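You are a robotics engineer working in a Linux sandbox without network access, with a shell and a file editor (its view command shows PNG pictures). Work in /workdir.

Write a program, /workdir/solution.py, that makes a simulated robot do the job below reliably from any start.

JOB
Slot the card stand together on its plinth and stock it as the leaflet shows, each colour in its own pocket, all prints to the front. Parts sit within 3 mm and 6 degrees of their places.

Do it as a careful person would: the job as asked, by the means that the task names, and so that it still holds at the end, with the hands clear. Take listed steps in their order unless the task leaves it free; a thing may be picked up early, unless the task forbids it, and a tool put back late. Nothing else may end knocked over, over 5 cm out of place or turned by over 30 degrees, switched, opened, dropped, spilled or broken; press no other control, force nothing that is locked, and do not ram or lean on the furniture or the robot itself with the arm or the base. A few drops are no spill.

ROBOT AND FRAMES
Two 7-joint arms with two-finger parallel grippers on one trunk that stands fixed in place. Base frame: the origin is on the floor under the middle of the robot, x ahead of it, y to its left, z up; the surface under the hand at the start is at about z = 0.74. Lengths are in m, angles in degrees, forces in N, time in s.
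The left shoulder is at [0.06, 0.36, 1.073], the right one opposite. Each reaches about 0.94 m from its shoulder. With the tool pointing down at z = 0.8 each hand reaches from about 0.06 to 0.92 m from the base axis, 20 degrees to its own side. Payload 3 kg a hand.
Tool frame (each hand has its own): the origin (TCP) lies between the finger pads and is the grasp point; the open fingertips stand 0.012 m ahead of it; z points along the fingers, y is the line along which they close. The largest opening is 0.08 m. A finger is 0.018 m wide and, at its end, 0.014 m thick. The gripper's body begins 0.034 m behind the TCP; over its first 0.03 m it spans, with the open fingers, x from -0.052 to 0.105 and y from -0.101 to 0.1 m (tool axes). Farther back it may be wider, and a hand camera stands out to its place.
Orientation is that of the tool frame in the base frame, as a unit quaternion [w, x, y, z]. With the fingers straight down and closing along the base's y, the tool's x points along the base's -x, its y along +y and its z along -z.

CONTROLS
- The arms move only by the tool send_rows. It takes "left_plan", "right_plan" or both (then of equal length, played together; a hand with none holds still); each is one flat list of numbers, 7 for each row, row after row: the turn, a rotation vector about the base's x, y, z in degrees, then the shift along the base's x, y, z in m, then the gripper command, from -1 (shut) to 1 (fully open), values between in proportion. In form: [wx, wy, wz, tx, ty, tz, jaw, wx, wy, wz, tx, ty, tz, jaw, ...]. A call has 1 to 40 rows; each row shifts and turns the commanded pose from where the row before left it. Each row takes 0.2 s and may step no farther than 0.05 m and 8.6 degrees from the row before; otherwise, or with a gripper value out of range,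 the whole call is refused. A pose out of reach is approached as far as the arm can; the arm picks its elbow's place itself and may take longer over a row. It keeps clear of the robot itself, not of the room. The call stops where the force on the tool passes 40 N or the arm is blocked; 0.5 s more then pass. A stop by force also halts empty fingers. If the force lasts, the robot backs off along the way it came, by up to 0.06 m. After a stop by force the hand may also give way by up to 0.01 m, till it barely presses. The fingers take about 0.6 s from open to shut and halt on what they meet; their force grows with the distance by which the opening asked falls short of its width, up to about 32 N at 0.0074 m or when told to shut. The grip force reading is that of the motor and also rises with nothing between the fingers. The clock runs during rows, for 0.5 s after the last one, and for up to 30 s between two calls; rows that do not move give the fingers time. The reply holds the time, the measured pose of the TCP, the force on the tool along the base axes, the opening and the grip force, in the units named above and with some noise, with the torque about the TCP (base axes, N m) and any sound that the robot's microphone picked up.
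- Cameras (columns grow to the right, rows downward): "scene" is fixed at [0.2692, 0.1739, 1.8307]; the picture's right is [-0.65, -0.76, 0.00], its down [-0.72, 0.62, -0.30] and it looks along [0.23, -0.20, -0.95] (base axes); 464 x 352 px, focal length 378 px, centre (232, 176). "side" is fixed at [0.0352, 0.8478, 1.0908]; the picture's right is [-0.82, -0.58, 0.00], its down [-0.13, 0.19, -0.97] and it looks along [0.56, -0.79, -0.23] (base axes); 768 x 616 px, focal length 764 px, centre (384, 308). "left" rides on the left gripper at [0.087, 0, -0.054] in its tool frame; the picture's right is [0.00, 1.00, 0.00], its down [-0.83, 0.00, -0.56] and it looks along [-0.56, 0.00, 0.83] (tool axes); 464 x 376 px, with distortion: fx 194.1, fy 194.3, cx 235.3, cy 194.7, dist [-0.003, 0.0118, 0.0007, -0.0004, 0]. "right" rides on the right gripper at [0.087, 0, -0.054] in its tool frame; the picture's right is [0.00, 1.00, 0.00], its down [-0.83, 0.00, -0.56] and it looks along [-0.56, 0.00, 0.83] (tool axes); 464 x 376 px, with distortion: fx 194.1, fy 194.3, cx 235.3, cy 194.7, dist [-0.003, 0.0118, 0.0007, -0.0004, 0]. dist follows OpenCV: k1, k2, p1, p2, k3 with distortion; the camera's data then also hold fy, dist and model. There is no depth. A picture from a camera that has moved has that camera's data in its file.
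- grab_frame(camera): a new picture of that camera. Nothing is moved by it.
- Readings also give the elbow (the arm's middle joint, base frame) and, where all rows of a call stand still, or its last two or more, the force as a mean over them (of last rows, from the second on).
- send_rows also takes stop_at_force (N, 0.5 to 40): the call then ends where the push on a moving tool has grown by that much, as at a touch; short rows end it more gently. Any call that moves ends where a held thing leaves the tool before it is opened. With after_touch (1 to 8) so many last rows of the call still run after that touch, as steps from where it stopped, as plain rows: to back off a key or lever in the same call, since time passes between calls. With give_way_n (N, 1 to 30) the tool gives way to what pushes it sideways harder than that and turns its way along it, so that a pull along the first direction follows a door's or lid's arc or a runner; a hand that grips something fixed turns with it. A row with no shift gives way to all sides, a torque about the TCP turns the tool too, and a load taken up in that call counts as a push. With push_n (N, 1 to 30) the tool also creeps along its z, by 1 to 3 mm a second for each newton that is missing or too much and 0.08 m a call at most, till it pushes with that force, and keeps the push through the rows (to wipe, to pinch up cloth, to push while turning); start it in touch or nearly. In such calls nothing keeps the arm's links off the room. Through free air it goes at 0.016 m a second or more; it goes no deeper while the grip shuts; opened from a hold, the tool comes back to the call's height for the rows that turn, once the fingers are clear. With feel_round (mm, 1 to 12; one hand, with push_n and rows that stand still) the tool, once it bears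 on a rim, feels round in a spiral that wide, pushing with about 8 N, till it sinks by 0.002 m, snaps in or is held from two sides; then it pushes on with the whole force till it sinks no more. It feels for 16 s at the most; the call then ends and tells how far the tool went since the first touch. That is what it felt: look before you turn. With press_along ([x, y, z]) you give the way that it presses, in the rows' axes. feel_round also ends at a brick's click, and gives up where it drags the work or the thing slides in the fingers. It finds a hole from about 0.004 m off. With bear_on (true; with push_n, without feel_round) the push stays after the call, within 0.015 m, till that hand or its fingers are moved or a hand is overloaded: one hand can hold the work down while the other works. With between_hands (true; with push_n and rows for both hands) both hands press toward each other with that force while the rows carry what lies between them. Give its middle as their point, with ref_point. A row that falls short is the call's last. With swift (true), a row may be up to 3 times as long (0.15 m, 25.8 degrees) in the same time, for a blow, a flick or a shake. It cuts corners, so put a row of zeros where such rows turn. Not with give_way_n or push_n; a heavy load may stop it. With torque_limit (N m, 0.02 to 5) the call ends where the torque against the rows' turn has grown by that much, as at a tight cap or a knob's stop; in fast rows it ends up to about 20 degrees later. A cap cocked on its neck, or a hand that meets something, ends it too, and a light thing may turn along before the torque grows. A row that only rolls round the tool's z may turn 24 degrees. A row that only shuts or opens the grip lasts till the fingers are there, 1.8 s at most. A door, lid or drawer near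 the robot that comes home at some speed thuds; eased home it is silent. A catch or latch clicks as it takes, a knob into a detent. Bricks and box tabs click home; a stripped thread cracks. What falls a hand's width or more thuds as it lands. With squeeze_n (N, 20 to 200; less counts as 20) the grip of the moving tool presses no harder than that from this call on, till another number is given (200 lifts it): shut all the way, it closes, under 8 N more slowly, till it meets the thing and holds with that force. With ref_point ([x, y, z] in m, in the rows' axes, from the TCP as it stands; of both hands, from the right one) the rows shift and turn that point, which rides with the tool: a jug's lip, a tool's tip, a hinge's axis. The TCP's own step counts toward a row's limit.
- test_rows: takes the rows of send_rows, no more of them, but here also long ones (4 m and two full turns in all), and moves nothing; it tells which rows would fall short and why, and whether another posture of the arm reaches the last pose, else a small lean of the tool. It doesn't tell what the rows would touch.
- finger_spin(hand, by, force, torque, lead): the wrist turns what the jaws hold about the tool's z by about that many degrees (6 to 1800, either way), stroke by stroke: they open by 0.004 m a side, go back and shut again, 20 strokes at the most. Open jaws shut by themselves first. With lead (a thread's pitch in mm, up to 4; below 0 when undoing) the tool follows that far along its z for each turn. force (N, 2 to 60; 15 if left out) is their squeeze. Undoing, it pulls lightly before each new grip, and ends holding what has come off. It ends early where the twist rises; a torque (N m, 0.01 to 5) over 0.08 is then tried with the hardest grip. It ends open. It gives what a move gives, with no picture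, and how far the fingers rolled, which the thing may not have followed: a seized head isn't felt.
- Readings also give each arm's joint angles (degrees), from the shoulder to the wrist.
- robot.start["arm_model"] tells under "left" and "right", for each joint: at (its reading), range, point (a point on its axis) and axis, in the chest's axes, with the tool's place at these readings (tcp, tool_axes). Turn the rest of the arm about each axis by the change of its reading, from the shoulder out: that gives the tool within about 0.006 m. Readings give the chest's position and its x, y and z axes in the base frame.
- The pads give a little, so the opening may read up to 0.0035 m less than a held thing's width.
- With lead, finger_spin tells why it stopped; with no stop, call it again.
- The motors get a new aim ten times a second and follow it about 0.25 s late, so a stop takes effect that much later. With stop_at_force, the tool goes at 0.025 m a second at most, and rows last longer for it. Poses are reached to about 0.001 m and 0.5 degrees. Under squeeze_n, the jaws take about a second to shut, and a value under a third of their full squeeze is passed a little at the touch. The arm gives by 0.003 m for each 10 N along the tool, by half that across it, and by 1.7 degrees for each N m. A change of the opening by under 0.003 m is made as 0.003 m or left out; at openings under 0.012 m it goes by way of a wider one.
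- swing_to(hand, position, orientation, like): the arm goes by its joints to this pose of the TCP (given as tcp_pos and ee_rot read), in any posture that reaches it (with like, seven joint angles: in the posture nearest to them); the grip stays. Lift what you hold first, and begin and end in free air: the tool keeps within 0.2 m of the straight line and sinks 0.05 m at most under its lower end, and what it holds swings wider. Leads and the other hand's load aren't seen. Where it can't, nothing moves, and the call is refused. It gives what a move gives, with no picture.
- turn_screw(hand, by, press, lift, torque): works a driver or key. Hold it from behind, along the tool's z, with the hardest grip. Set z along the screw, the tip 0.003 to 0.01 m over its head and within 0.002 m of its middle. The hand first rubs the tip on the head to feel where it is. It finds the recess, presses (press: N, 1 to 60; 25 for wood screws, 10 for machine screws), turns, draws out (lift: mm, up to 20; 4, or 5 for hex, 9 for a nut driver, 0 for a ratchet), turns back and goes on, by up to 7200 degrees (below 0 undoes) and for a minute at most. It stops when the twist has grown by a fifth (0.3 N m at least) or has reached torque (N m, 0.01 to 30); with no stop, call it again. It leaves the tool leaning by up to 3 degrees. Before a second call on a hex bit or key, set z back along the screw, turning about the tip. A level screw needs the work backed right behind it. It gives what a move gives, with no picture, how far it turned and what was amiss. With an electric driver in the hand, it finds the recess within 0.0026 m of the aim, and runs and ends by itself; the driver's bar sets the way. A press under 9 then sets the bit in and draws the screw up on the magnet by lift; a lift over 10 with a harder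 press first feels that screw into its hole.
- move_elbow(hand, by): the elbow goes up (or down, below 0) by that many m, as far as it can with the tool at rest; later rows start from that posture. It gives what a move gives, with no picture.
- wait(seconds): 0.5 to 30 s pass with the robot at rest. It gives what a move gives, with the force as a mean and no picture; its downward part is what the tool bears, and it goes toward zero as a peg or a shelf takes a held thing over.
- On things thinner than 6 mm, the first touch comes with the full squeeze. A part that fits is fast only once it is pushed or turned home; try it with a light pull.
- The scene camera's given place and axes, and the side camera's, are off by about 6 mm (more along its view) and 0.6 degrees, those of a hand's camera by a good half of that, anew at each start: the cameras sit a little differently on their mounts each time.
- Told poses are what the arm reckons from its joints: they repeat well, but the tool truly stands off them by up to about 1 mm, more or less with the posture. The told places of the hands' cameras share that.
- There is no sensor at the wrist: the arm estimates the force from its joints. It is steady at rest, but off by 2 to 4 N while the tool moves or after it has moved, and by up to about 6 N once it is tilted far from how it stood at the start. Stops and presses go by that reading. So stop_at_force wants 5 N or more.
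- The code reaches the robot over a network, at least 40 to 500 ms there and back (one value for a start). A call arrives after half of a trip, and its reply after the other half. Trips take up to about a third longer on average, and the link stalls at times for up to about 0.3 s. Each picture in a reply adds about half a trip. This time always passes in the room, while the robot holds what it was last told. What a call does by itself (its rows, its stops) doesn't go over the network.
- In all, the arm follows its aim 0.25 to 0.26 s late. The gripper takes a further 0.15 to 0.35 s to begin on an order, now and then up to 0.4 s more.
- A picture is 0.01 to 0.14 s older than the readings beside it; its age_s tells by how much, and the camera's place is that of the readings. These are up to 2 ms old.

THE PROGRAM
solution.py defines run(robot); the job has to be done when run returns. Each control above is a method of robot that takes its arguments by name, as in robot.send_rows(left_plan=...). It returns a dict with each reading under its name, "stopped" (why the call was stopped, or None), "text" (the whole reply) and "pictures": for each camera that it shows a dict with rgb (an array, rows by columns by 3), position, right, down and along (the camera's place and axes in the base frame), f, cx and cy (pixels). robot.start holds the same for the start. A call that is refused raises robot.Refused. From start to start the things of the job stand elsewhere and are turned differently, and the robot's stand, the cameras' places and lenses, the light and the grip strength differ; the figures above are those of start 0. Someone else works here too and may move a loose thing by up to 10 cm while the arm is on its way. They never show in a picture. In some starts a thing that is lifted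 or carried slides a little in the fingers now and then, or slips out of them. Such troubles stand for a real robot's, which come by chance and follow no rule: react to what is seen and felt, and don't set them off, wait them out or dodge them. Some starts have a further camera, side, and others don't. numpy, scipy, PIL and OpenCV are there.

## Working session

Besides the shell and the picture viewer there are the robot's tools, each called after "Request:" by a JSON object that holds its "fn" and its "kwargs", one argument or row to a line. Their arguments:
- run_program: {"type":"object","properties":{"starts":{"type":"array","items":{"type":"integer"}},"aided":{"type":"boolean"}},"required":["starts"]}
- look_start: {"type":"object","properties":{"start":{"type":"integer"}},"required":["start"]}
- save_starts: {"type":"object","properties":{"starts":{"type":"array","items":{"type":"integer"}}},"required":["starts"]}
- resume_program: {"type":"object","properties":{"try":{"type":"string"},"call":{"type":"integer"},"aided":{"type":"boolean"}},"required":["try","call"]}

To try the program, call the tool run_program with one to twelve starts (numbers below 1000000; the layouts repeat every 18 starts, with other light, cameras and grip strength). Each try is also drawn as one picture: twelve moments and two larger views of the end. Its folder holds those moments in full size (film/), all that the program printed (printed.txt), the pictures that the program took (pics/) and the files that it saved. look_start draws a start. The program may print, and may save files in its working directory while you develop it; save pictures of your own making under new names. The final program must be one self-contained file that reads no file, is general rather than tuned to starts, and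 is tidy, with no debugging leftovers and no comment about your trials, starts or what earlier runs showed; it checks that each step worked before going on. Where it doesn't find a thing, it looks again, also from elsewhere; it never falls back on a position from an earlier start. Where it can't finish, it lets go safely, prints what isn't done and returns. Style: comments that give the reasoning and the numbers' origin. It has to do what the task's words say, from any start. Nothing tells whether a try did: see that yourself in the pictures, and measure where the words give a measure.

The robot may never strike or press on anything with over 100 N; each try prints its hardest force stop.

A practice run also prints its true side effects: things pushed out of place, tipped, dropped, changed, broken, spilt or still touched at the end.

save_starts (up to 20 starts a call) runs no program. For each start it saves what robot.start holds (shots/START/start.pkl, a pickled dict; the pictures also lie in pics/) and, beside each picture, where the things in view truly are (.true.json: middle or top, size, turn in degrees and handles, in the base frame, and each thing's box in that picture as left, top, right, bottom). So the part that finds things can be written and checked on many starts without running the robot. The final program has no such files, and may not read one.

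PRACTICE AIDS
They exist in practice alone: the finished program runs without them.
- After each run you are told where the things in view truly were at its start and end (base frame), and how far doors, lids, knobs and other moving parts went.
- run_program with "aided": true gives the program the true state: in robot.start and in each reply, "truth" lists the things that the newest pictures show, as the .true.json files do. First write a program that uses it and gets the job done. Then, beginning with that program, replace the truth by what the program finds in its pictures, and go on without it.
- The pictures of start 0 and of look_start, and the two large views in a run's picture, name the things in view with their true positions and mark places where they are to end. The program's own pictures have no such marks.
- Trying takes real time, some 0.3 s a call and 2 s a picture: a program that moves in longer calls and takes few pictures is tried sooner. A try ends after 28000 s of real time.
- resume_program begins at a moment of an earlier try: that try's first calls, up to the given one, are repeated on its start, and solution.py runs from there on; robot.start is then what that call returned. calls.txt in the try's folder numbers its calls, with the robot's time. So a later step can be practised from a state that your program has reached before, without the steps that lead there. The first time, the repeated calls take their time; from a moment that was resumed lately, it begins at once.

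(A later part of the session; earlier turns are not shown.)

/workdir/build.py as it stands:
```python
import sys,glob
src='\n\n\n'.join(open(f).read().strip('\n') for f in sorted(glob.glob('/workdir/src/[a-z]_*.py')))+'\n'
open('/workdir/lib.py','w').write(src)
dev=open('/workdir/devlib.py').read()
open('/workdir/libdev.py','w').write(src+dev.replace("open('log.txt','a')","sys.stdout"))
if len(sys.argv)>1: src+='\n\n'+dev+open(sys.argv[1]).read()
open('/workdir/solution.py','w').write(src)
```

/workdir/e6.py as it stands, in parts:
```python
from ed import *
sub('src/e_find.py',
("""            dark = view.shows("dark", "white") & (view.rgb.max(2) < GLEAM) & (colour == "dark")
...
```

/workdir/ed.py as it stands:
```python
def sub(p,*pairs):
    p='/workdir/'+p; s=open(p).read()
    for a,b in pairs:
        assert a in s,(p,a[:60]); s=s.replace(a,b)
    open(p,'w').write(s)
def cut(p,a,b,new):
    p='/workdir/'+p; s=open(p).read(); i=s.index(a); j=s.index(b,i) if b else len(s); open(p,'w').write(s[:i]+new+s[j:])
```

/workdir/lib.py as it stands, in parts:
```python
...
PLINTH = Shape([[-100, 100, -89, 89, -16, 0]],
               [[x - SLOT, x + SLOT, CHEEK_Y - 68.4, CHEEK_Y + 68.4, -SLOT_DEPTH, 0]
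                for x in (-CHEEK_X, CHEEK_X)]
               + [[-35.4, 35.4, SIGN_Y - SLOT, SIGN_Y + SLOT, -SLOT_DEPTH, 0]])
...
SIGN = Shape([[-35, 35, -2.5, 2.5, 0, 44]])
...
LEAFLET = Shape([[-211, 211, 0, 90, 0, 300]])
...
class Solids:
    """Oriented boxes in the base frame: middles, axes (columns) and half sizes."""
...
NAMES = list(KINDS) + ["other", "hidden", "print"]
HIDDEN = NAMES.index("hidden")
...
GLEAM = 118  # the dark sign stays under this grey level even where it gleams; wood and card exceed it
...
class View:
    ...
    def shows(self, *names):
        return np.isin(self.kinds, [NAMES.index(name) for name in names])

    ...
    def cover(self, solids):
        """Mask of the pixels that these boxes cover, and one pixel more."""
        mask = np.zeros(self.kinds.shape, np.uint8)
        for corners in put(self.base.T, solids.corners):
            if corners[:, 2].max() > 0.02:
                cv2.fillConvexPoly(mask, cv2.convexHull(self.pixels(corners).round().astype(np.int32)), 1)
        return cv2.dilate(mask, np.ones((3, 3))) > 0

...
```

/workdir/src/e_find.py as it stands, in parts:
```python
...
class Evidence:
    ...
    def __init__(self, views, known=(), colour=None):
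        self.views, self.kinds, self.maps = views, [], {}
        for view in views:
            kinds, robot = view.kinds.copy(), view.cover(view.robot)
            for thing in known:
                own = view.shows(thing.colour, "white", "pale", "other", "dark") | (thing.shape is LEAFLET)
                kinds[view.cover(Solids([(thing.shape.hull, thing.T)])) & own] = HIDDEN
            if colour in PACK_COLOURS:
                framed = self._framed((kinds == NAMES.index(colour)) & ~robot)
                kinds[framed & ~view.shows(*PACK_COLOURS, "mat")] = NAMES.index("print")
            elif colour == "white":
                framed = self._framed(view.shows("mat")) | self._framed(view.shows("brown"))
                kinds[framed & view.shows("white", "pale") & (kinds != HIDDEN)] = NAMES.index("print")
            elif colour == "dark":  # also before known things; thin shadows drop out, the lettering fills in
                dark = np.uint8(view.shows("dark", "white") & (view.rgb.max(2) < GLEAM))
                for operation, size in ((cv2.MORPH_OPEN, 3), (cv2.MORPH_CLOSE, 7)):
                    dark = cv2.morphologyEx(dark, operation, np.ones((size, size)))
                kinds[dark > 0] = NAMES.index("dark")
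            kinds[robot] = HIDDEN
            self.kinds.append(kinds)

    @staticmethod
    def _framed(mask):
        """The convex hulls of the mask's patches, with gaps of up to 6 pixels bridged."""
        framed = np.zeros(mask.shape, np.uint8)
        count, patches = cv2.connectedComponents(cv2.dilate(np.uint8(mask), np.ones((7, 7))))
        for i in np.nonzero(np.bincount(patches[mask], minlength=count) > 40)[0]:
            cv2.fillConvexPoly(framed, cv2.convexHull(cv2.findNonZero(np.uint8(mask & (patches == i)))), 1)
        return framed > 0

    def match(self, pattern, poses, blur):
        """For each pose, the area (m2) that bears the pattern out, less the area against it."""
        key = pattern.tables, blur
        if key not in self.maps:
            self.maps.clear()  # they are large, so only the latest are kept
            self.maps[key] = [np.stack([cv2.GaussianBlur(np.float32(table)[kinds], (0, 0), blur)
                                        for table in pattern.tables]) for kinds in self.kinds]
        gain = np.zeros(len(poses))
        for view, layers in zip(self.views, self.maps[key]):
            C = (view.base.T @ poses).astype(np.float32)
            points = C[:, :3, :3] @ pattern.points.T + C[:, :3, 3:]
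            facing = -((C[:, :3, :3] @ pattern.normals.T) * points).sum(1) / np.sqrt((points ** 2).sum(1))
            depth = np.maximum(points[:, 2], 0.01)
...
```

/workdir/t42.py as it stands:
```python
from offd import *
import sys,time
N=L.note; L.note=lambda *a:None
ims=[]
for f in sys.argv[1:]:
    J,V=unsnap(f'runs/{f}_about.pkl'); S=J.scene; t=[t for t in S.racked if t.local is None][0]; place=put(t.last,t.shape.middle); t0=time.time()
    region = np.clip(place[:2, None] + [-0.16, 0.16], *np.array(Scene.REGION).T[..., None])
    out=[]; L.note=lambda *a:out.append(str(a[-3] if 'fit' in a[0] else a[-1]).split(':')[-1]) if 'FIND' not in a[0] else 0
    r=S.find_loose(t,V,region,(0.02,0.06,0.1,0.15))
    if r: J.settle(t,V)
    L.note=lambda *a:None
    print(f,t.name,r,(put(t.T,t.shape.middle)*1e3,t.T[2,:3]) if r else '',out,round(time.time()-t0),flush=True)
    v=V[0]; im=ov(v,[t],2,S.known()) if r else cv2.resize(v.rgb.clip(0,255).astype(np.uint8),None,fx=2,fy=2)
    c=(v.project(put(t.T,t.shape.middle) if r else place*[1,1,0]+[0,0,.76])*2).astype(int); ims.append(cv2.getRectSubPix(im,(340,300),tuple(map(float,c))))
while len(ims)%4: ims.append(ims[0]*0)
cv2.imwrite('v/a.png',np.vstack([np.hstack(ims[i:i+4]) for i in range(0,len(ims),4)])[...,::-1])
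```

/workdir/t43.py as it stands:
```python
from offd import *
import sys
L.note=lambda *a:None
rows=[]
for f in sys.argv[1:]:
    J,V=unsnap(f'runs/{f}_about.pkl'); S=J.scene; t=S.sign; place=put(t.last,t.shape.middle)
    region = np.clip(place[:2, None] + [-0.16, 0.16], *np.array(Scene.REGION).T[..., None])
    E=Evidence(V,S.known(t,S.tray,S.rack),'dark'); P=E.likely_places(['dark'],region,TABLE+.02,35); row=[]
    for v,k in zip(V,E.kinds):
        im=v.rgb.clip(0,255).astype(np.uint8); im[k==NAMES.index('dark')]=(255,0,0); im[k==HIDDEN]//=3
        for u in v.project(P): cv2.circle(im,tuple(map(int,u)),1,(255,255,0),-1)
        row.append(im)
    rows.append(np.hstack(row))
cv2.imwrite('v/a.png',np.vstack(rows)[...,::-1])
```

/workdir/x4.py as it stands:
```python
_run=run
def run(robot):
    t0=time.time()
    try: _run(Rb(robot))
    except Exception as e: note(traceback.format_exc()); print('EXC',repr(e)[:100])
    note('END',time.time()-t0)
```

```bash
cd /workdir && sed -n 360,700p src/j_job.py; cat src/h_plan.py
```

```text
        if start is not None:
            more, openings[suits] = self.rate(arm, start @ holds[suits], widths[suits], obstacles, (18, 10, 6))
            costs[suits] += more
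        best = [i for i in np.argsort(costs)[:max(3000 // len(goals), 24)] if costs[i] < np.inf]
        if not best:
            return []
        pairs = np.array(list(itertools.product(best, range(len(goals)))))
        more, releases = self.rate(arm, goals[pairs[:, 1]] @ holds[pairs[:, 0]], widths[pairs[:, 0]], obstacles, (10, 6))
        total = costs[pairs[:, 0]] + more
        return [Move(total[k], arm, grasps[pairs[k, 0]], goals[pairs[k, 1]], openings[pairs[k, 0]], releases[k])
                for k in np.argsort(total)[:200] if total[k] < np.inf]

    def options(self, thing, start, goals, obstacles):
        """For each goal that one grasp can reach, the best move of either arm; the best first."""
        best = {}
        for move in sorted((m for arm in self.arms for m in self.moves(arm, thing, start, goals, obstacles)),
                           key=lambda move: move.cost):
            best.setdefault(move.goal.tobytes(), move)
        return list(best.values())

    def spots(self, thing):
        """Places with much room round them, on the tray or on the table between the things."""
        scene = self.scene
        bases = [base for base in (scene.tray, scene.rack, scene.plinth) if base.local is not None]
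        hull = cv2.convexHull(np.float32(np.concatenate([put(b.T, b.shape.corners)[:, :2] for b in bases])))
        places = np.array([[x, y, TABLE + 0.01] for x, y in grid(Scene.REGION, 0.015).reshape(-1, 2)
                           if cv2.pointPolygonTest(hull, (x, y), True) > 0.03])
        room = np.minimum(solids_of(scene.known(thing, scene.tray)).to_points(places).min(1),
                          Solids([(WORK_SPACE, scene.plinth.T)]).to_points(places).min(1) + 0.04)
        inside = self.on_tray(places)
        places[:, 2] = TABLE + TRAY.high[2] * (inside > 0)
        score = np.where(abs(inside) > 0.03, np.minimum(room, 0.15) + 0.3 * np.minimum(abs(inside), 0.07), 0)
        chosen = []
        while len(chosen) < 4 and score.max() > 0.06:
            chosen.append(places[score.argmax()])
            score[np.linalg.norm(places - chosen[-1], axis=1) < 0.09] = 0
        return chosen

    def on_tray(self, points):
        """How far inside the tray's edge the points lie."""
        return np.min(TRAY.high[:2] - abs(put(inv(self.scene.tray.T), points)[..., :2]), -1)

    def rest_poses(self, thing, turns):
        """Poses for a part to be left in, level and clear of everything."""
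        obstacles, poses = self.obstacles(thing, self.scene.tray), []
        for spot, rest, yaw in itertools.product(self.spots(thing), resting(thing.shape, *turns), range(0, 360, 30)):
            T = pose(spot) @ turn("z", yaw + heading(self.scene.tray.T)) @ rest
            inside = self.on_tray(put(T, thing.shape.corners))
            level = inside.min() > 0 if spot[2] > TABLE else inside.max() < -0.01
            if level and obstacles.clearance(thing.shape.hull, raised(T, 12))[0] > 10 * MM:
                poses.append(T)
        return poses

    def route(self, thing, start, goals, obstacles, stops):
        """The cost of getting a part to a goal with so many stops to regrasp it, and the first move.
        At the last stop it stands upright; at the one before it may lie on any side."""
        if stops == 0:
            return next(((move.cost, move) for move in self.options(thing, start, goals, obstacles)), (np.inf, None))
        axes = {PACK: "xy", CHEEK: "y"}.get(thing.shape, "x")
        turns = [np.eye(4)] if stops == 1 else [turn(axis, angle) for axis in axes for angle in (90, -90)]
        rests, routes = self.rest_poses(thing, turns), []
        for move in (self.options(thing, start, rests, obstacles) if rests else [])[:12 * stops]:
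            routes.append((move.cost + self.route(thing, move.goal, goals, obstacles, stops - 1)[0], move))
            if sum(cost < np.inf for cost, _ in routes) == 3:
                break
        return min(routes, key=lambda route: route[0], default=(np.inf, None))

    def start_of(self, thing):
        return None if thing.parent in self.arms else thing.T

    def first_move(self, thing, goals, *without):
        """The first move of the shortest good route, or None."""
        obstacles, start = self.obstacles(thing, *without), self.start_of(thing)
        direct, move = self.route(thing, start, goals, obstacles, 0)
        if thing.shape is PACK and not thing.read and thing.T[2, 2] < 0.9:
            direct = np.inf  # stood up first, it can be read
        if move is None and thing.shape in BOARDS and thing.T[2, 2] < 0.95:
            return self.meeting(thing, goals, obstacles)
        # Beyond a cost of 5, a grasp is close to what the arm or the gaps allow. A flat part
        # topples easily, so it is put down only for more cause.
        for stops in (1, 2) if direct > 5 + 3 * (thing in self.scene.racked) else ():
            cost, other = self.route(thing, start, goals, obstacles, stops)
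            if min(cost, direct) < np.inf:
                return move if direct < cost - 1 else other
        return move

    def meeting(self, board, goals, obstacles):
        """A pinched board cannot be stood up, as the hand would have to lie level. This move holds it
        out in mid-air, tilted half way, for the other hand to take. None if there is no such move."""
        places = [pose([0.52, y, MID_AIR]) @ turn("z", yaw) @ turn("x", tilt) @ pose(-board.shape.middle)
                  for y in (-0.07, 0.07) for yaw in range(0, 360, 30) for tilt in (50, -50)]
        routes = []
        for move in self.options(board, self.start_of(board), places, obstacles):
            posture = move.arm.model.solve(move.goal @ move.grasp.T)[0][0]
            take = self.taking(self.other(move.arm), board, move.goal, posture, goals, obstacles, 25)
            routes += [(move.cost + take.cost, move)] if take else []
            if len(routes) == 4:
                break
        return min(routes, key=lambda route: route[0], default=(0, None))[1]

    def taking(self, arm, board, start, other_posture, goals, obstacles, room):
        """The move by which an arm takes a board from the other one, `room` mm clear of that."""
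        for move in self.moves(arm, board, start, goals, obstacles)[:60]:
            tool = start @ move.grasp.T
            postures = arm.model.solve([tool, back(tool, 90)], arm.model.solve(tool)[0][0])[0]
            if not move.grasp.pinch and self.room_between(arm, postures, other_posture, board).min() > room:
                return move
        return None

    def aside(self, thing, *without):
        """A move that gets a part out of the way, or None."""
        obstacles = self.obstacles(thing, *without)
        for axis, angles in (("x", [0]), ("x", [90, -90]), ("y", [90, -90]), ("y", [180])):
            turns = [turn(axis, angle) for angle in angles]
            rests = [T for T in self.rest_poses(thing, turns) if apart(T, thing.T)[0] > 50 or thing.parent]
            for move in self.options(thing, self.start_of(thing), rests, obstacles) if rests else []:
                return move
        return None

    def unblock(self, thing, plan, depth=2):
        """The part to move first, and its move: `plan` for the thing itself if that gives one,
        else a neighbour without which it would."""
        move = plan()
        if move:
            return thing, move
        for blockers in self.neighbours(thing) if depth and thing.parent not in self.arms else ():
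            if plan(*blockers):
                for other in blockers:
                    with contextlib.suppress(NoWay):
                        return self.unblock(other, functools.partial(self.aside, other), depth - 1)
        raise NoWay(f"there is no way to grasp the {thing.name}")

    def neighbours(self, thing):
        """Groups of parts that may be in the way of a thing, the fewest and nearest first: loose ones,
        then those in the rack, then packs that are already in their pockets."""
        scene = self.scene
        places = [thing.T[:3, 3], scene.plinth.T[:3, 3]]
        racked = [part for part in scene.racked if part.parent is scene.rack]
        for parts in (self.loose_things(), racked, [pack for pack in scene.packs if pack.parent is scene.plinth]):
            others = sorted((other for other in parts if other is not thing),
                            key=lambda other: np.linalg.norm(other.T[:3, 3] - places, axis=1).min())
            for count in (1, 2, 3, 5):
                yield from itertools.combinations(others[:max(count, 5 - count)], min(count, len(others)) or 1)

    def next_move(self, thing, seat):
        """The part to move next so as to seat this one, and its move."""
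        held = next((load for load in map(self.load, self.arms) if load), None)
        stand = Solids([(STAND_SPACE, self.scene.plinth.T)])
        strays = [other for other in self.loose_things()
                  if other is not thing and stand.clearance(other.shape.boxes, other.T)[0] < 0]
        if held is thing or not (held or strays):
            return self.unblock(thing, functools.partial(self.first_move, thing, self.goals(thing, seat)))
        stray = held or max(strays, key=lambda other: other.T[2, 3])
        return self.unblock(stray, functools.partial(self.aside, stray))

    def goals(self, thing, seat):
        both_ways = thing in self.scene.boards + self.scene.shelves
        return [self.scene.plinth.T @ seat @ turn("z", yaw) for yaw in (0, 180)[:1 + both_ways]]


# ---------------------------------------------------------------- the job

class Job(Planner):
    def __init__(self, robot):
        super().__init__(robot)
        self.done = []  # parts and their seats

    def is_seated(self, thing, seat):
        """Within the task's 3 mm and 6 degrees, less what the pictures may be off."""
        middle = pose(thing.shape.middle)
        return thing.parent is self.scene.plinth and any(
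            mm < 2.8 and degrees < 4.5 for mm, degrees in
            (apart(goal @ middle, thing.T @ middle) for goal in self.goals(thing, seat)))

    def advance(self, thing, seat):
        """One move that brings a part nearer to its seat."""
        for lost in [part for part in self.scene.things if part.local is None]:
            self.search(lost)
        moved, move = self.next_move(thing, seat)
        if moved.parent not in self.arms:
            views = self.inspect(moved, move.arm)
            self.review(views, moved)
            if self.is_seated(thing, seat):
                return
            seen, (moved, move) = moved, self.next_move(thing, seat)
            self.pick(moved, move, views if moved is seen else self.inspect(moved, move.arm))
        if moved is thing and any(apart(move.goal, goal)[0] < 10 for goal in self.goals(thing, seat)):
            views = self.insert(thing, move)
            if thing.shape is PACK:
                self.read_label(thing, move.arm, views)
            if thing.shape is SIGN:  # the hand that put it in hides most of it
                self.inspect(thing, move.arm)
            if thing in self.scene.racked and self.is_seated(thing, seat):
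                # A slot leaves less play than the measurement has error.
                thing.local = min((seat, seat @ turn("z", 180)), key=lambda T: apart(T, thing.local)[1])
        elif put(move.goal, moved.shape.middle)[2] > MID_AIR - 0.01:
            self.hand_over(moved, move, self.goals(thing, seat))
        else:
            self.set_down(moved, move)

    def hand_over(self, board, move, goals):
        giver, taker = move.arm, self.other(move.arm)
        self.approach(giver, *[move.goal @ inv(board.local)] * 2)
        self.check_hold(board)
        views = [self.shoot(giver)] + self.look_round(
            taker, outline(board), 0.22, 2, lambda d: min(abs(d @ board.T[:3, 1]), 0.6), [giver.joints])
        # Caught by a notch it turns by up to 20 degrees, and its weight may make it droop.
        turns = [turn("z", a) @ turn("y", b) for a in range(-20, 21, 5) for b in (0, 7, -7)]
        self.best_guess(board, views, spread(3, 4), [T @ board.local for T in turns], spread(3, 4))
        if not self.still_there(board, views, spread(2, 2)):
            raise Trouble(f"the {board.name} is not as it should be")
        take = self.taking(taker, board, board.T, giver.joints, goals, self.obstacles(board), 5)
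        if not (take and self.go_round(taker, back(board.T @ take.grasp.T, 90),
                                       taker.model.solve(board.T @ take.grasp.T)[0][0])):
            self.setbacks.append((giver, giver.tool))
            raise NoWay(f"the {taker.name} hand cannot get at the {board.name}")
        self.still_there(board, views + [self.shoot(taker)], spread(2, 2))
        taker.jaws(take.opening)
        self.check_hold(board)
        self.reach_in(board, take, board.T @ take.grasp.T)
        self.grip(board, take)
        board.local = inv(take.grasp.T)
        giver.jaws(giver.gap + 6)  # no wider, or the finger in the notch would push the board
        giver.line(back(giver.aim, 90), step=15)

    def install(self, thing, seat):
        troubles, thing.seat = [], seat
        for _ in range(30):
            try:
                self.advance(thing, seat)
                if self.is_seated(thing, seat):
                    return
            except Trouble as trouble:
                troubles.append(str(trouble))
                self.recover()
                if len(troubles) >= 12 or troubles.count(str(trouble)) >= 6:
                    raise
                if isinstance(trouble, StandMoved):
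                    self.search_base(self.scene.plinth)
        raise Trouble(f"the {thing.name} does not come to sit in its place")

    def steps(self):
        """Parts and their seats in the leaflet's order. Where it leaves a choice, among the shelves
        and between the packs of a row, the one that is easiest to get at comes first."""
        scene, places = self.scene, seats()
        yield from zip(scene.cheeks + scene.boards, places)
        shelves = list(scene.shelves)
        for seat in places[8:5:-1]:
            shelf, _ = self.easiest([(shelf, seat) for shelf in shelves])
            shelves.remove(shelf)
            yield shelf, seat
        yield scene.sign, places[9]
        for row in (0, 2, 4):
            pair = list(zip(self.stock[row:row + 2], places[10 + row:]))
            first = self.easiest(pair)
            yield from sorted(pair, key=lambda step: step[0] is not first[0])

    def easiest(self, steps):
        def cost(step):
            thing = step[0]
            return self.route(thing, thing.T, self.goals(*step), self.obstacles(thing), 0)[0]

        return min(steps, key=cost)

    def check_stand(self):
        """A last look at the whole stand from the front, and a closer one at what seems amiss."""
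        plinth, views = self.scene.plinth, []
        front = -plinth.T[:3, 1]
        marks = np.concatenate([outline(thing) for thing in self.stock + [self.scene.sign]])
        for arm in self.arms:
            views += self.look_round(arm, marks, 0.24, 1, lambda d: 2 * min(d @ front, 0.6))
        parts = [thing for thing, _ in self.done]
        free = {plinth: STAND_PLAY, **{thing: spread(0.3, 0.2) for thing in parts},
                **{view.stand: spread(1, 0.15) for view in views}}
        before = [thing.local for thing in parts]
        sight = fit(views, [plinth] + parts, free, self.scene.known())
        for thing, local in zip(parts, before):
            thing.local = local
        for thing in self.scene.shelves + self.stock:
            if sight[thing][1] > 25:
                self.find_in_seat(thing, views)
        for pack in self.stock:
            self.scene.read_print(pack, views)
        for thing, seat in self.done:
            if sight[thing][0] < 0.4 and sight[thing][1] > 40 or not self.is_seated(thing, seat):
                self.inspect(thing, self.arm_for(thing.T[:3, 3]))

    def unseated(self):
        return [(thing, seat) for thing, seat in self.done if not self.is_seated(thing, seat)]

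    def build(self):
        for yaw in (0, 35, -35):
            try:
                self.survey(yaw)
                break
            except Trouble:
                self.recover()
                if yaw < 0:
                    raise
        for step in self.steps():
            self.install(*step)
            self.done.append(step)
        self.check_stand()
        for _ in range(12):  # to get at one part, others may have to come out again
            if not self.unseated():
                return
            self.install(*self.unseated()[0])
        raise Trouble("parts keep coming out of their places")

    def left_over(self):
        scene = self.scene
        seated = [thing for thing, seat in self.done if self.is_seated(thing, seat)]
        return [thing.name for thing in scene.racked + scene.shelves + scene.packs if thing not in seated]

    def stand_clear(self):
        """Puts down what a hand still holds, and takes both hands away."""
        for arm in self.arms:
            for _ in range(3):
                try:
                    load = self.load(arm)
                    if load:
                        self.set_down(*self.unblock(load, functools.partial(self.aside, load)))
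                    self.park(arm)
                    break
                except Trouble:
                    self.recover()


def run(robot):
    job = Job(robot)
    try:
        job.build()
    except Trouble as trouble:
        print(f"Stopped, since {trouble}. Not done: {', '.join(job.left_over()) or 'the last check'}.")
    job.stand_clear()
# ---------------------------------------------------------------- choosing grasps

# The tool in the part's frame, the width held (mm), whether that is a pinch of a flat part's edges,
# and how much wider than usual the fingers have to come (mm).
Grasp = collections.namedtuple("Grasp", "T width cost pinch spare", defaults=(False, 0))
Move = collections.namedtuple("Move", "cost arm grasp goal opening release")
STEEP = np.cos(63 * DEG)  # tilted farther from straight down, the wrist comes near the table


@functools.lru_cache(maxsize=None)
def grasps_for(shape):
    """Ways to hold a part. The fingers close along its x or y axis, and lean about that axis.
    The pads reach 12 mm past the TCP, so a TCP level with an edge still has 12 mm of hold."""
    top = shape.high[2] / MM
    if shape is CHEEK:  # by the third step, the nearest to its middle that the palm allows
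        ways = [("x", 5, (0, 36, STEP_TOP[3] - depth), lean, abs(lean) / 20 - depth / 20)
                for depth in (12, 7) for lean in (0, 15, -15, 30, -30)]
    elif shape is SIGN:  # by its ends, as a hand round its faces would foul the boards
        ways = [("x", 70, (0, 0, top - depth), lean, abs(lean) / 60 - depth / 20)
                for depth in (10, 6, 2) for lean in (0, 15, -15, 25, -25, 30, 35, -35, 45, -45)]
        # Set toward the front, the palm clears the front shelf with less lean.
        ways += [("x", 70, (0, -front, top - 10), lean, lean / 60 + front / 8 - 0.5)
                 for front, lean in ((9, 13), (9, 16), (7, 19))]
    elif shape is SHELF:  # by its divider
        ways = [("x", 5, (0, 0, top - depth), lean, abs(lean) / 60 - depth / 20)
                for depth in (12, 7, 2) for lean in (0, 12, -12, 22, -22, 32, -32)]
    elif shape is PACK:  # by its faces, or else across its 76 mm, which the jaws just clear
        ways = [("y", 24, (x, 0, z), lean, abs(x) / 60 + max(abs(z) - 38, 0) / 25)
                for x in (0, 14, -14, 28, -28) for z in (49.5, 44, 37, 25, 0, -25, -37)
                for lean in range(-165, 181, 15)]
        ways += [("x", 76, (0, y, z), lean, 1 + abs(y) / 12 + abs(z) / 80)
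                 for y in (0, 5, -5, 9, -9, 13, -13, 16, -16) for z in (40, 25, 0, -25, -40)
                 for lean in range(-165, 181, 15)]
    else:
        ways = [("y", 5, (x, 0, top - depth), lean, abs(x) / 25 + abs(lean) / 20 - depth / 20)
                for depth in (11, 7, 4, 1, -1) for x in (0, 30, -30, 60, -60) for lean in (0, 15, -15)]
    grasps = [Grasp(shift(*point) @ turn(axis, lean) @ turn("z", flip + 90 * (axis == "x")) @ DOWN, width, cost)
              for axis, width, point, lean, cost in ways for flip in (0, 180)]
    room = Solids([(shape.boxes, np.eye(4))]).clearance(PALM, [grasp.T for grasp in grasps])
    return [grasp for grasp, mm in zip(grasps, room / MM) if mm > 4]


@functools.lru_cache(maxsize=None)
def pinches_for(shape):
    """Ways to take a flat part that lies: by two of its edges, the fingertips 2 mm short of its
    underside. A hand that is pitched toward the part's top can then stand it up. Each way has a
    frame whose x axis joins the two edges."""
    ways = []
    if shape is SIGN:
        ways = [(shift(0, 0, 22 + pitch / 5), 70, pitch, 0) for pitch in (0, 30, 38, 45, -45)]
    elif shape is CHEEK:  # between the top riser and the rear edge
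        ways = [(shift(0, 44.45, 80) @ turn("z", 90), 47.1, pitch, 0) for pitch in (0, 30, 38, 45)]
    elif shape in BOARDS:
        # Most boards are too tall for the jaws, but one finger's corner catches in a notch by 3 mm
        # while the other bears on the end. The board then turns a little, and the gap shrinks.
        ways = [(turn("z", end) @ shift(89.2, 0, 2.5) @ turn("y", -30), 27.5, 0, 16) for end in (0, 180)]
        ways += [(shift(x, 0, 29) @ turn("y", 90), 58, 0, 0) for x in (86, -86, 50, -50) if shape is BOARDS[0]]
    return [Grasp(T @ turn("z", face) @ shift(y=0.5 - 12 * np.cos(pitch * DEG) - 9 * abs(np.sin(pitch * DEG)))
                  @ turn("x", 90 - pitch) @ turn("z", flip + 90) @ DOWN, width, 3 + spare / 8, True, spare)
            for T, width, pitch, spare in ways for face in (0, 180) for flip in (0, 180)]


def seats():
    """Where the flat parts and the shelves belong, in the plinth's frame and in the leaflet's
    order, and then the six pockets."""
    level = [z - SLOT_DEPTH for z in STEP_TOP[1:4]]
    rows = [CHEEK_Y + (a + b) / 2 for a, b in zip(NOTCH_Y, NOTCH_Y[1:])]
    return ([shift(x, CHEEK_Y, -SLOT_DEPTH) for x in (CHEEK_X, -CHEEK_X)]
            + [shift(0, CHEEK_Y + y, floor - BOARD_NOTCH - SLOT_DEPTH) for y, floor in zip(NOTCH_Y, NOTCH_FLOOR)]
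            + [shift(0, y, z) for y, z in zip(rows, level)] + [shift(0, SIGN_Y, -SLOT_DEPTH)]
            + [shift(x, y, z + 55) for y, z in zip(rows, level) for x in (-44, 44)])
```

```bash
cd /workdir && cat > e7.py <<'EOF'
from ed import *
sub('src/e_find.py',
("""            kinds, robot = view.kinds.copy(), view.cover(view.robot)
            for thing in known:
                own = view.shows(thing.colour, "white", "pale", "other", "dark") | (thing.shape is LEAFLET)
                kinds[view.cover(Solids([(thing.shape.hull, thing.T)])) & own] = HIDDEN
""","""            kinds, robot = view.kinds.copy(), view.cover(view.robot)
            dark = self._dark_patches(view) if colour == "dark" else np.zeros_like(robot)
            kinds[view.shows("dark") & (colour == "dark")] = NAMES.index("other")
            kinds[dark] = NAMES.index("dark")
            for thing in known:
                own = view.shows(thing.colour, "white", "pale", "other", "dark") & ~dark
                whole = thing.shape is LEAFLET or thing.shape is SIGN
                kinds[view.cover(Solids([(thing.shape.hull, thing.T)])) & (own | whole)] = HIDDEN
"""),
("""            elif colour == "dark":  # also before known things; thin shadows drop out, the lettering fills in
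                dark = np.uint8(view.shows("dark", "white") & (view.rgb.max(2) < GLEAM))
                for operation, size in ((cv2.MORPH_OPEN, 3), (cv2.MORPH_CLOSE, 7)):
                    dark = cv2.morphologyEx(dark, operation, np.ones((size, size)))
                kinds[dark > 0] = NAMES.index("dark")
""",""),
("""    @staticmethod
    def _framed(mask):
""","""    @staticmethod
    def _dark_patches(view):
        \"\"\"Dark areas that could be the sign: no thin shadows, and nothing far wider than it ever looks.\"\"\"
        def tidied(mask, operation, size):
            return cv2.morphologyEx(np.uint8(mask), operation, np.ones((size, size))) > 0

        dark = view.shows("dark", "white") & (view.rgb.max(2) < GLEAM)
        dark = tidied(tidied(dark, cv2.MORPH_OPEN, 3), cv2.MORPH_CLOSE, 7)  # that fills the lettering in
        count, patches = cv2.connectedComponents(np.uint8(dark))
        return dark & (np.bincount(patches.ravel(), minlength=count) < 6000)[patches]

    @staticmethod
    def _framed(mask):
"""))
EOF
python e7.py && python build.py x4.py && python t43.py 028_start63/s0404 028_start61/s0426 027_start55/s0523 023_start44/s0588 024_start6/s0125 
```

```text
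(no output)
```

View /workdir/v/a.png

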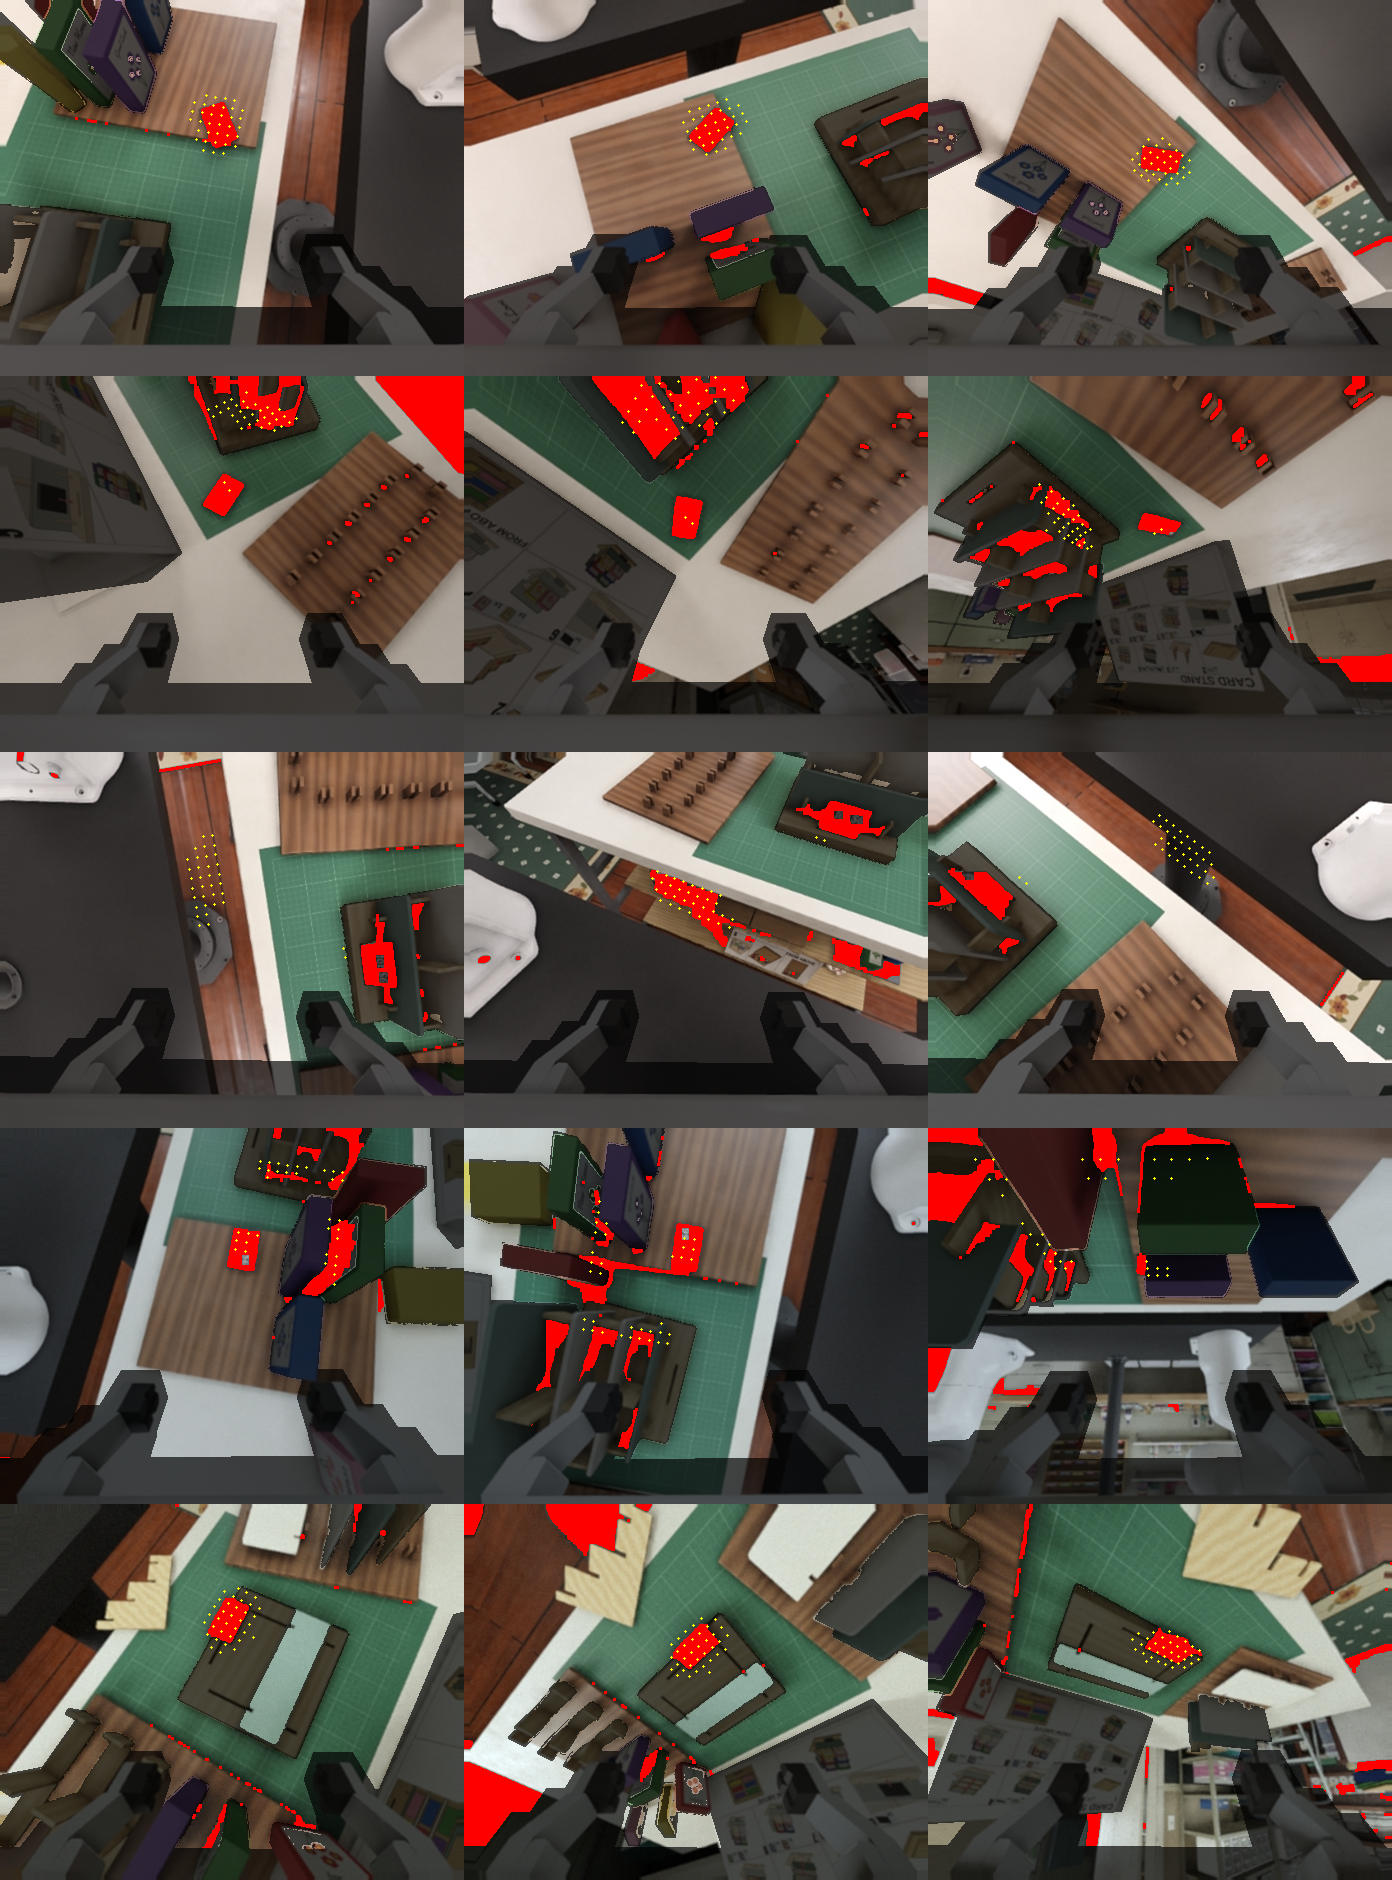

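```bash
cd /workdir && cat > e8.py <<'EOF'
from ed import *
sub('src/e_find.py',
("""                own = view.shows(thing.colour, "white", "pale", "other", "dark") & ~dark
                whole = thing.shape is LEAFLET or thing.shape is SIGN
                kinds[view.cover(Solids([(thing.shape.hull, thing.T)])) & (own | whole)] = HIDDEN
""","""                own = view.shows(thing.colour, "white", "pale", "other", "dark") | (thing.shape is LEAFLET)
                own &= ~dark | (thing.shape is not PLINTH)  # the sign may lie on it
                kinds[view.cover(Solids([(thing.shape.hull, thing.T)])) & own] = HIDDEN
"""))
EOF
python e8.py && python build.py x4.py && (python t42.py 028_start63/s0404 028_start63/s0410 028_start61/s0426 027_start55/s0523 027_start55/s0533 023_start44/s0588 023_start44/s0596 023_start49/s0507 023_start49/s0513 024_start6/s0125 024_start6/s0132 022_start35/s0434 022_start35/s0443) 2>&1 | cut -c1-330
```

```text
028_start63/s0404 price sign True (array([ 390.39, -167.89,  753.14]), array([ 0.05,  1.  , -0.04])) ['0.95/84', '0.01', '0.15', '0.01', '0.15'] 1
028_start63/s0410 price sign True (array([ 389.25, -166.98,  751.27]), array([-0.01,  1.  ,  0.02])) ['0.96/133', '0.15', '0.01', '0.15', '0.01'] 1
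028_start61/s0426 price sign True (array([601.8 , 143.43, 743.94]), array([-0.02, -1.  , -0.04])) ['0.80/86', '0.15', '0.01', '0.15', '0.39'] 1
027_start55/s0523 price sign True (array([454.36, -62.76, 769.43]), array([-0.33, -0.7 , -0.64])) ['0.54/74', '0.29', '0.15', '0.36', '0.15'] 1
027_start55/s0533 price sign True (array([442.66, -53.39, 786.11]), array([ 0.11, -0.72,  0.68])) ['0.33/131', '0.75/57', '0.15', '0.02', '0.15', '0.29'] 2
023_start44/s0588 price sign True (array([ 396.11, -179.54,  750.64]), array([-0.01, -1.  ,  0.  ])) ['1.00/62', '0.34', '0.15', '0.0', '0.15'] 1
023_start44/s0596 price sign True (array([ 396.81, -180.11,  751.56]), array([ 0.  , -1.  ,  0.03])) ['0.85/136', '0.01', '0.15', '0.33', '0.15'] 1
023_start49/s0507 price sign True (array([443.94,  68.06, 761.07]), array([-0.06, -1.  ,  0.05])) ['0.94/54', '0.15', '0.31', '0.15', '0.03'] 1
023_start49/s0513 price sign True (array([446.03,  69.26, 754.46]), array([-0.07, -1.  ,  0.02])) ['0.96/53', '0.03', '0.15', '0.32', '0.15'] 1
024_start6/s0125 price sign True (array([487.85,  52.88, 759.1 ]), array([-0.02,  1.  ,  0.03])) ['0.80/92', '0.15', '0.01', '0.15', '0.02'] 1
024_start6/s0132 price sign True (array([487.99,  52.54, 761.11]), array([-0.02,  0.99,  0.11])) ['0.77/150', '0.01', '0.15', '0.01', '0.15'] 1
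022_start35/s0434 price sign True (array([ 333.7 , -204.25,  752.65]), array([0.04, 1.  , 0.03])) ['0.90/91', '0.0', '0.15', '0.01', '0.15'] 1
022_start35/s0443 price sign True (array([ 331.92, -203.13,  751.27]), array([-0.  ,  1.  ,  0.03])) ['0.90/116', '0.15', '0.0', '0.15', '0.01'] 1
```

View /workdir/v/a.png

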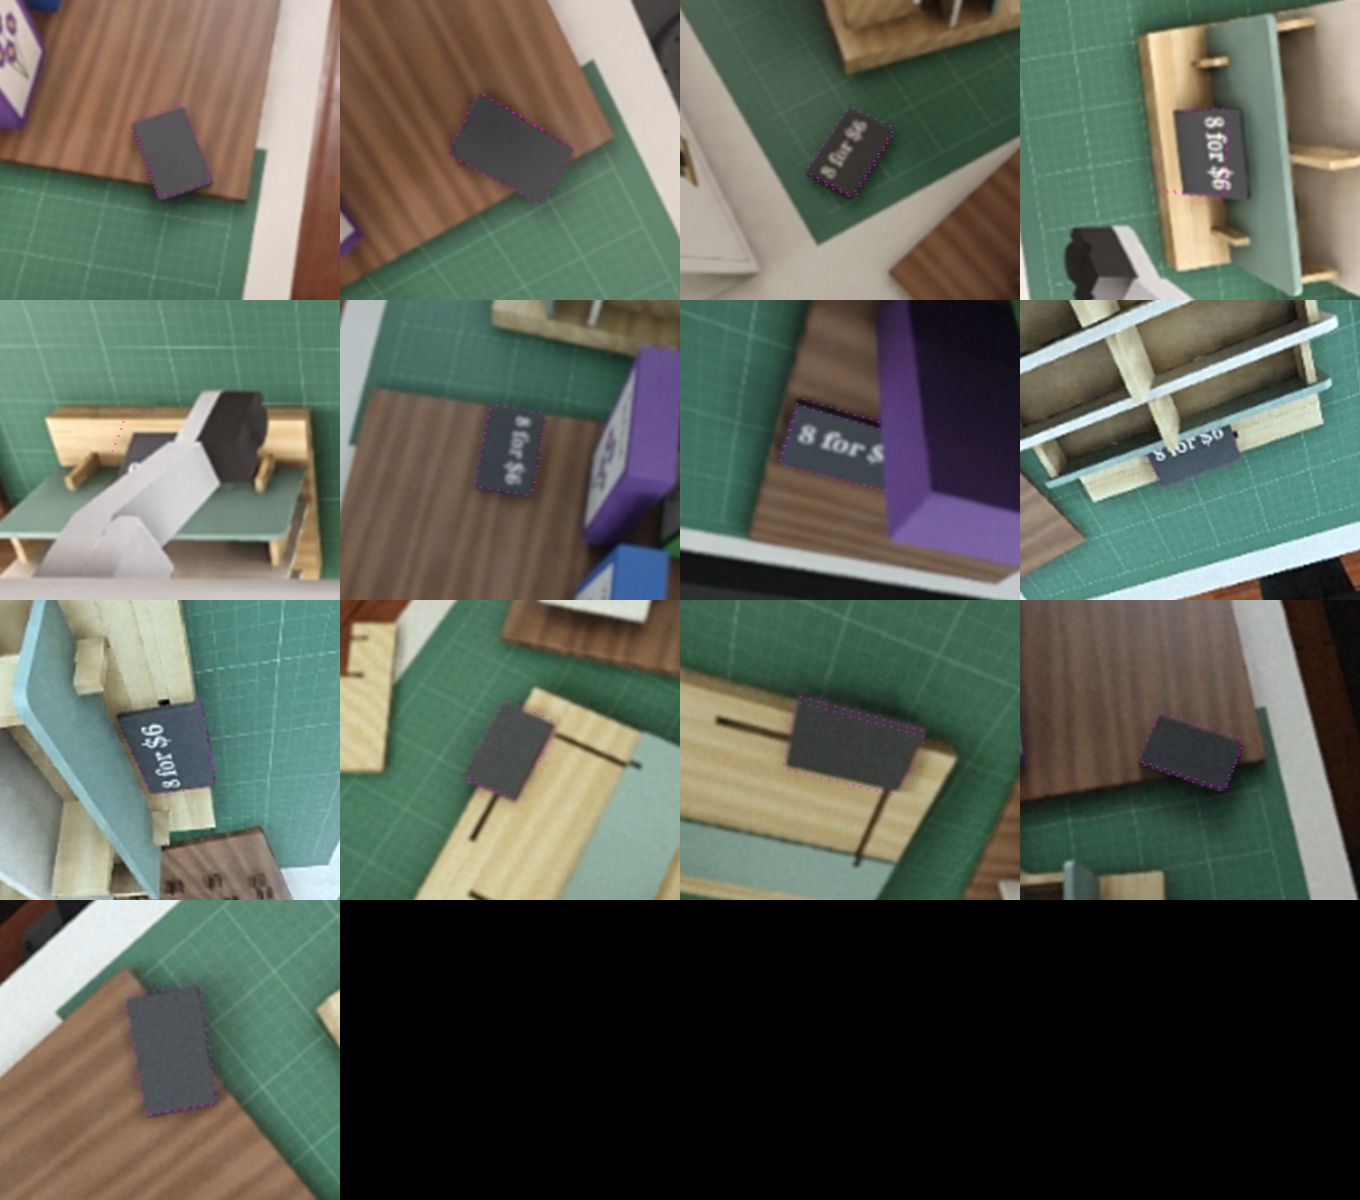

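```bash
cd /workdir && cat > e9.py <<'EOF'
from ed import *
sub('src/e_find.py',
("""                own = view.shows(thing.colour, "white", "pale", "other", "dark") | (thing.shape is LEAFLET)
                own &= ~dark | (thing.shape is not PLINTH)  # the sign may lie on it
                kinds[view.cover(Solids([(thing.shape.hull, thing.T)])) & own] = HIDDEN
""","""                own = view.shows(thing.colour, "white", "pale", "other", "dark") & ~dark
                whole = thing.shape is LEAFLET or thing.shape is SIGN
                kinds[view.cover(Solids([(thing.shape.hull, thing.T)])) & (own | whole)] = HIDDEN
"""))
EOF
python e9.py && python build.py x4.py && (python t42.py 028_start63/s0404 028_start63/s0410 028_start61/s0426 027_start55/s0523 027_start55/s0533 023_start44/s0588 023_start44/s0596 023_start49/s0507 023_start49/s0513 024_start6/s0125 024_start6/s0132 022_start35/s0434 022_start35/s0443) 2>&1 | cut -c1-330
```

```text
028_start63/s0404 price sign True (array([ 390.39, -167.89,  753.14]), array([ 0.05,  1.  , -0.04])) ['0.95/84', '0.01', '0.15', '0.01', '0.15'] 1
028_start63/s0410 price sign True (array([ 389.25, -166.98,  751.27]), array([-0.01,  1.  ,  0.02])) ['0.96/133', '0.15', '0.01', '0.15', '0.01'] 1
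028_start61/s0426 price sign False  ['0.21/14', '0.57/23', '0.29/7'] 4
027_start55/s0523 price sign True (array([464.03, -63.47, 777.67]), array([ 0.06, -0.85,  0.52])) ['0.59/75', '0.33', '0.15', '0.22', '0.15'] 1
027_start55/s0533 price sign True (array([444.12, -62.52, 783.13]), array([ 0.09, -0.75,  0.66])) ['0.56/45', '0.29', '0.15', '0.03', '0.15'] 1
023_start44/s0588 price sign True (array([ 396.11, -179.51,  751.12]), array([-0.01, -1.  ,  0.  ])) ['1.00/62', '0.15', '0.34', '0.15', '0.0'] 1
023_start44/s0596 price sign True (array([ 396.74, -180.07,  751.48]), array([ 0.  , -1.  ,  0.03])) ['0.85/134', '0.15', '0.33', '0.15', '0.01'] 1
023_start49/s0507 price sign True (array([444.22,  68.12, 760.51]), array([-0.05, -1.  ,  0.  ])) ['0.98/50', '0.15', '0.31', '0.15', '0.03'] 1
023_start49/s0513 price sign True (array([445.64,  68.56, 759.23]), array([-0.01, -1.  , -0.01])) ['1.00/70', '0.03', '0.15', '0.32', '0.15'] 1
024_start6/s0125 price sign True (array([487.85,  52.88, 759.1 ]), array([-0.02,  1.  ,  0.03])) ['0.80/92', '0.15', '0.01', '0.15', '0.02'] 1
024_start6/s0132 price sign True (array([487.99,  52.54, 761.11]), array([-0.02,  0.99,  0.11])) ['0.77/150', '0.01', '0.15', '0.01', '0.15'] 1
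022_start35/s0434 price sign True (array([ 333.7 , -204.25,  752.65]), array([0.04, 1.  , 0.03])) ['0.90/91', '0.0', '0.15', '0.01', '0.15'] 1
022_start35/s0443 price sign True (array([ 331.92, -203.13,  751.27]), array([-0.  ,  1.  ,  0.03])) ['0.90/116', '0.15', '0.0', '0.15', '0.01'] 1
```

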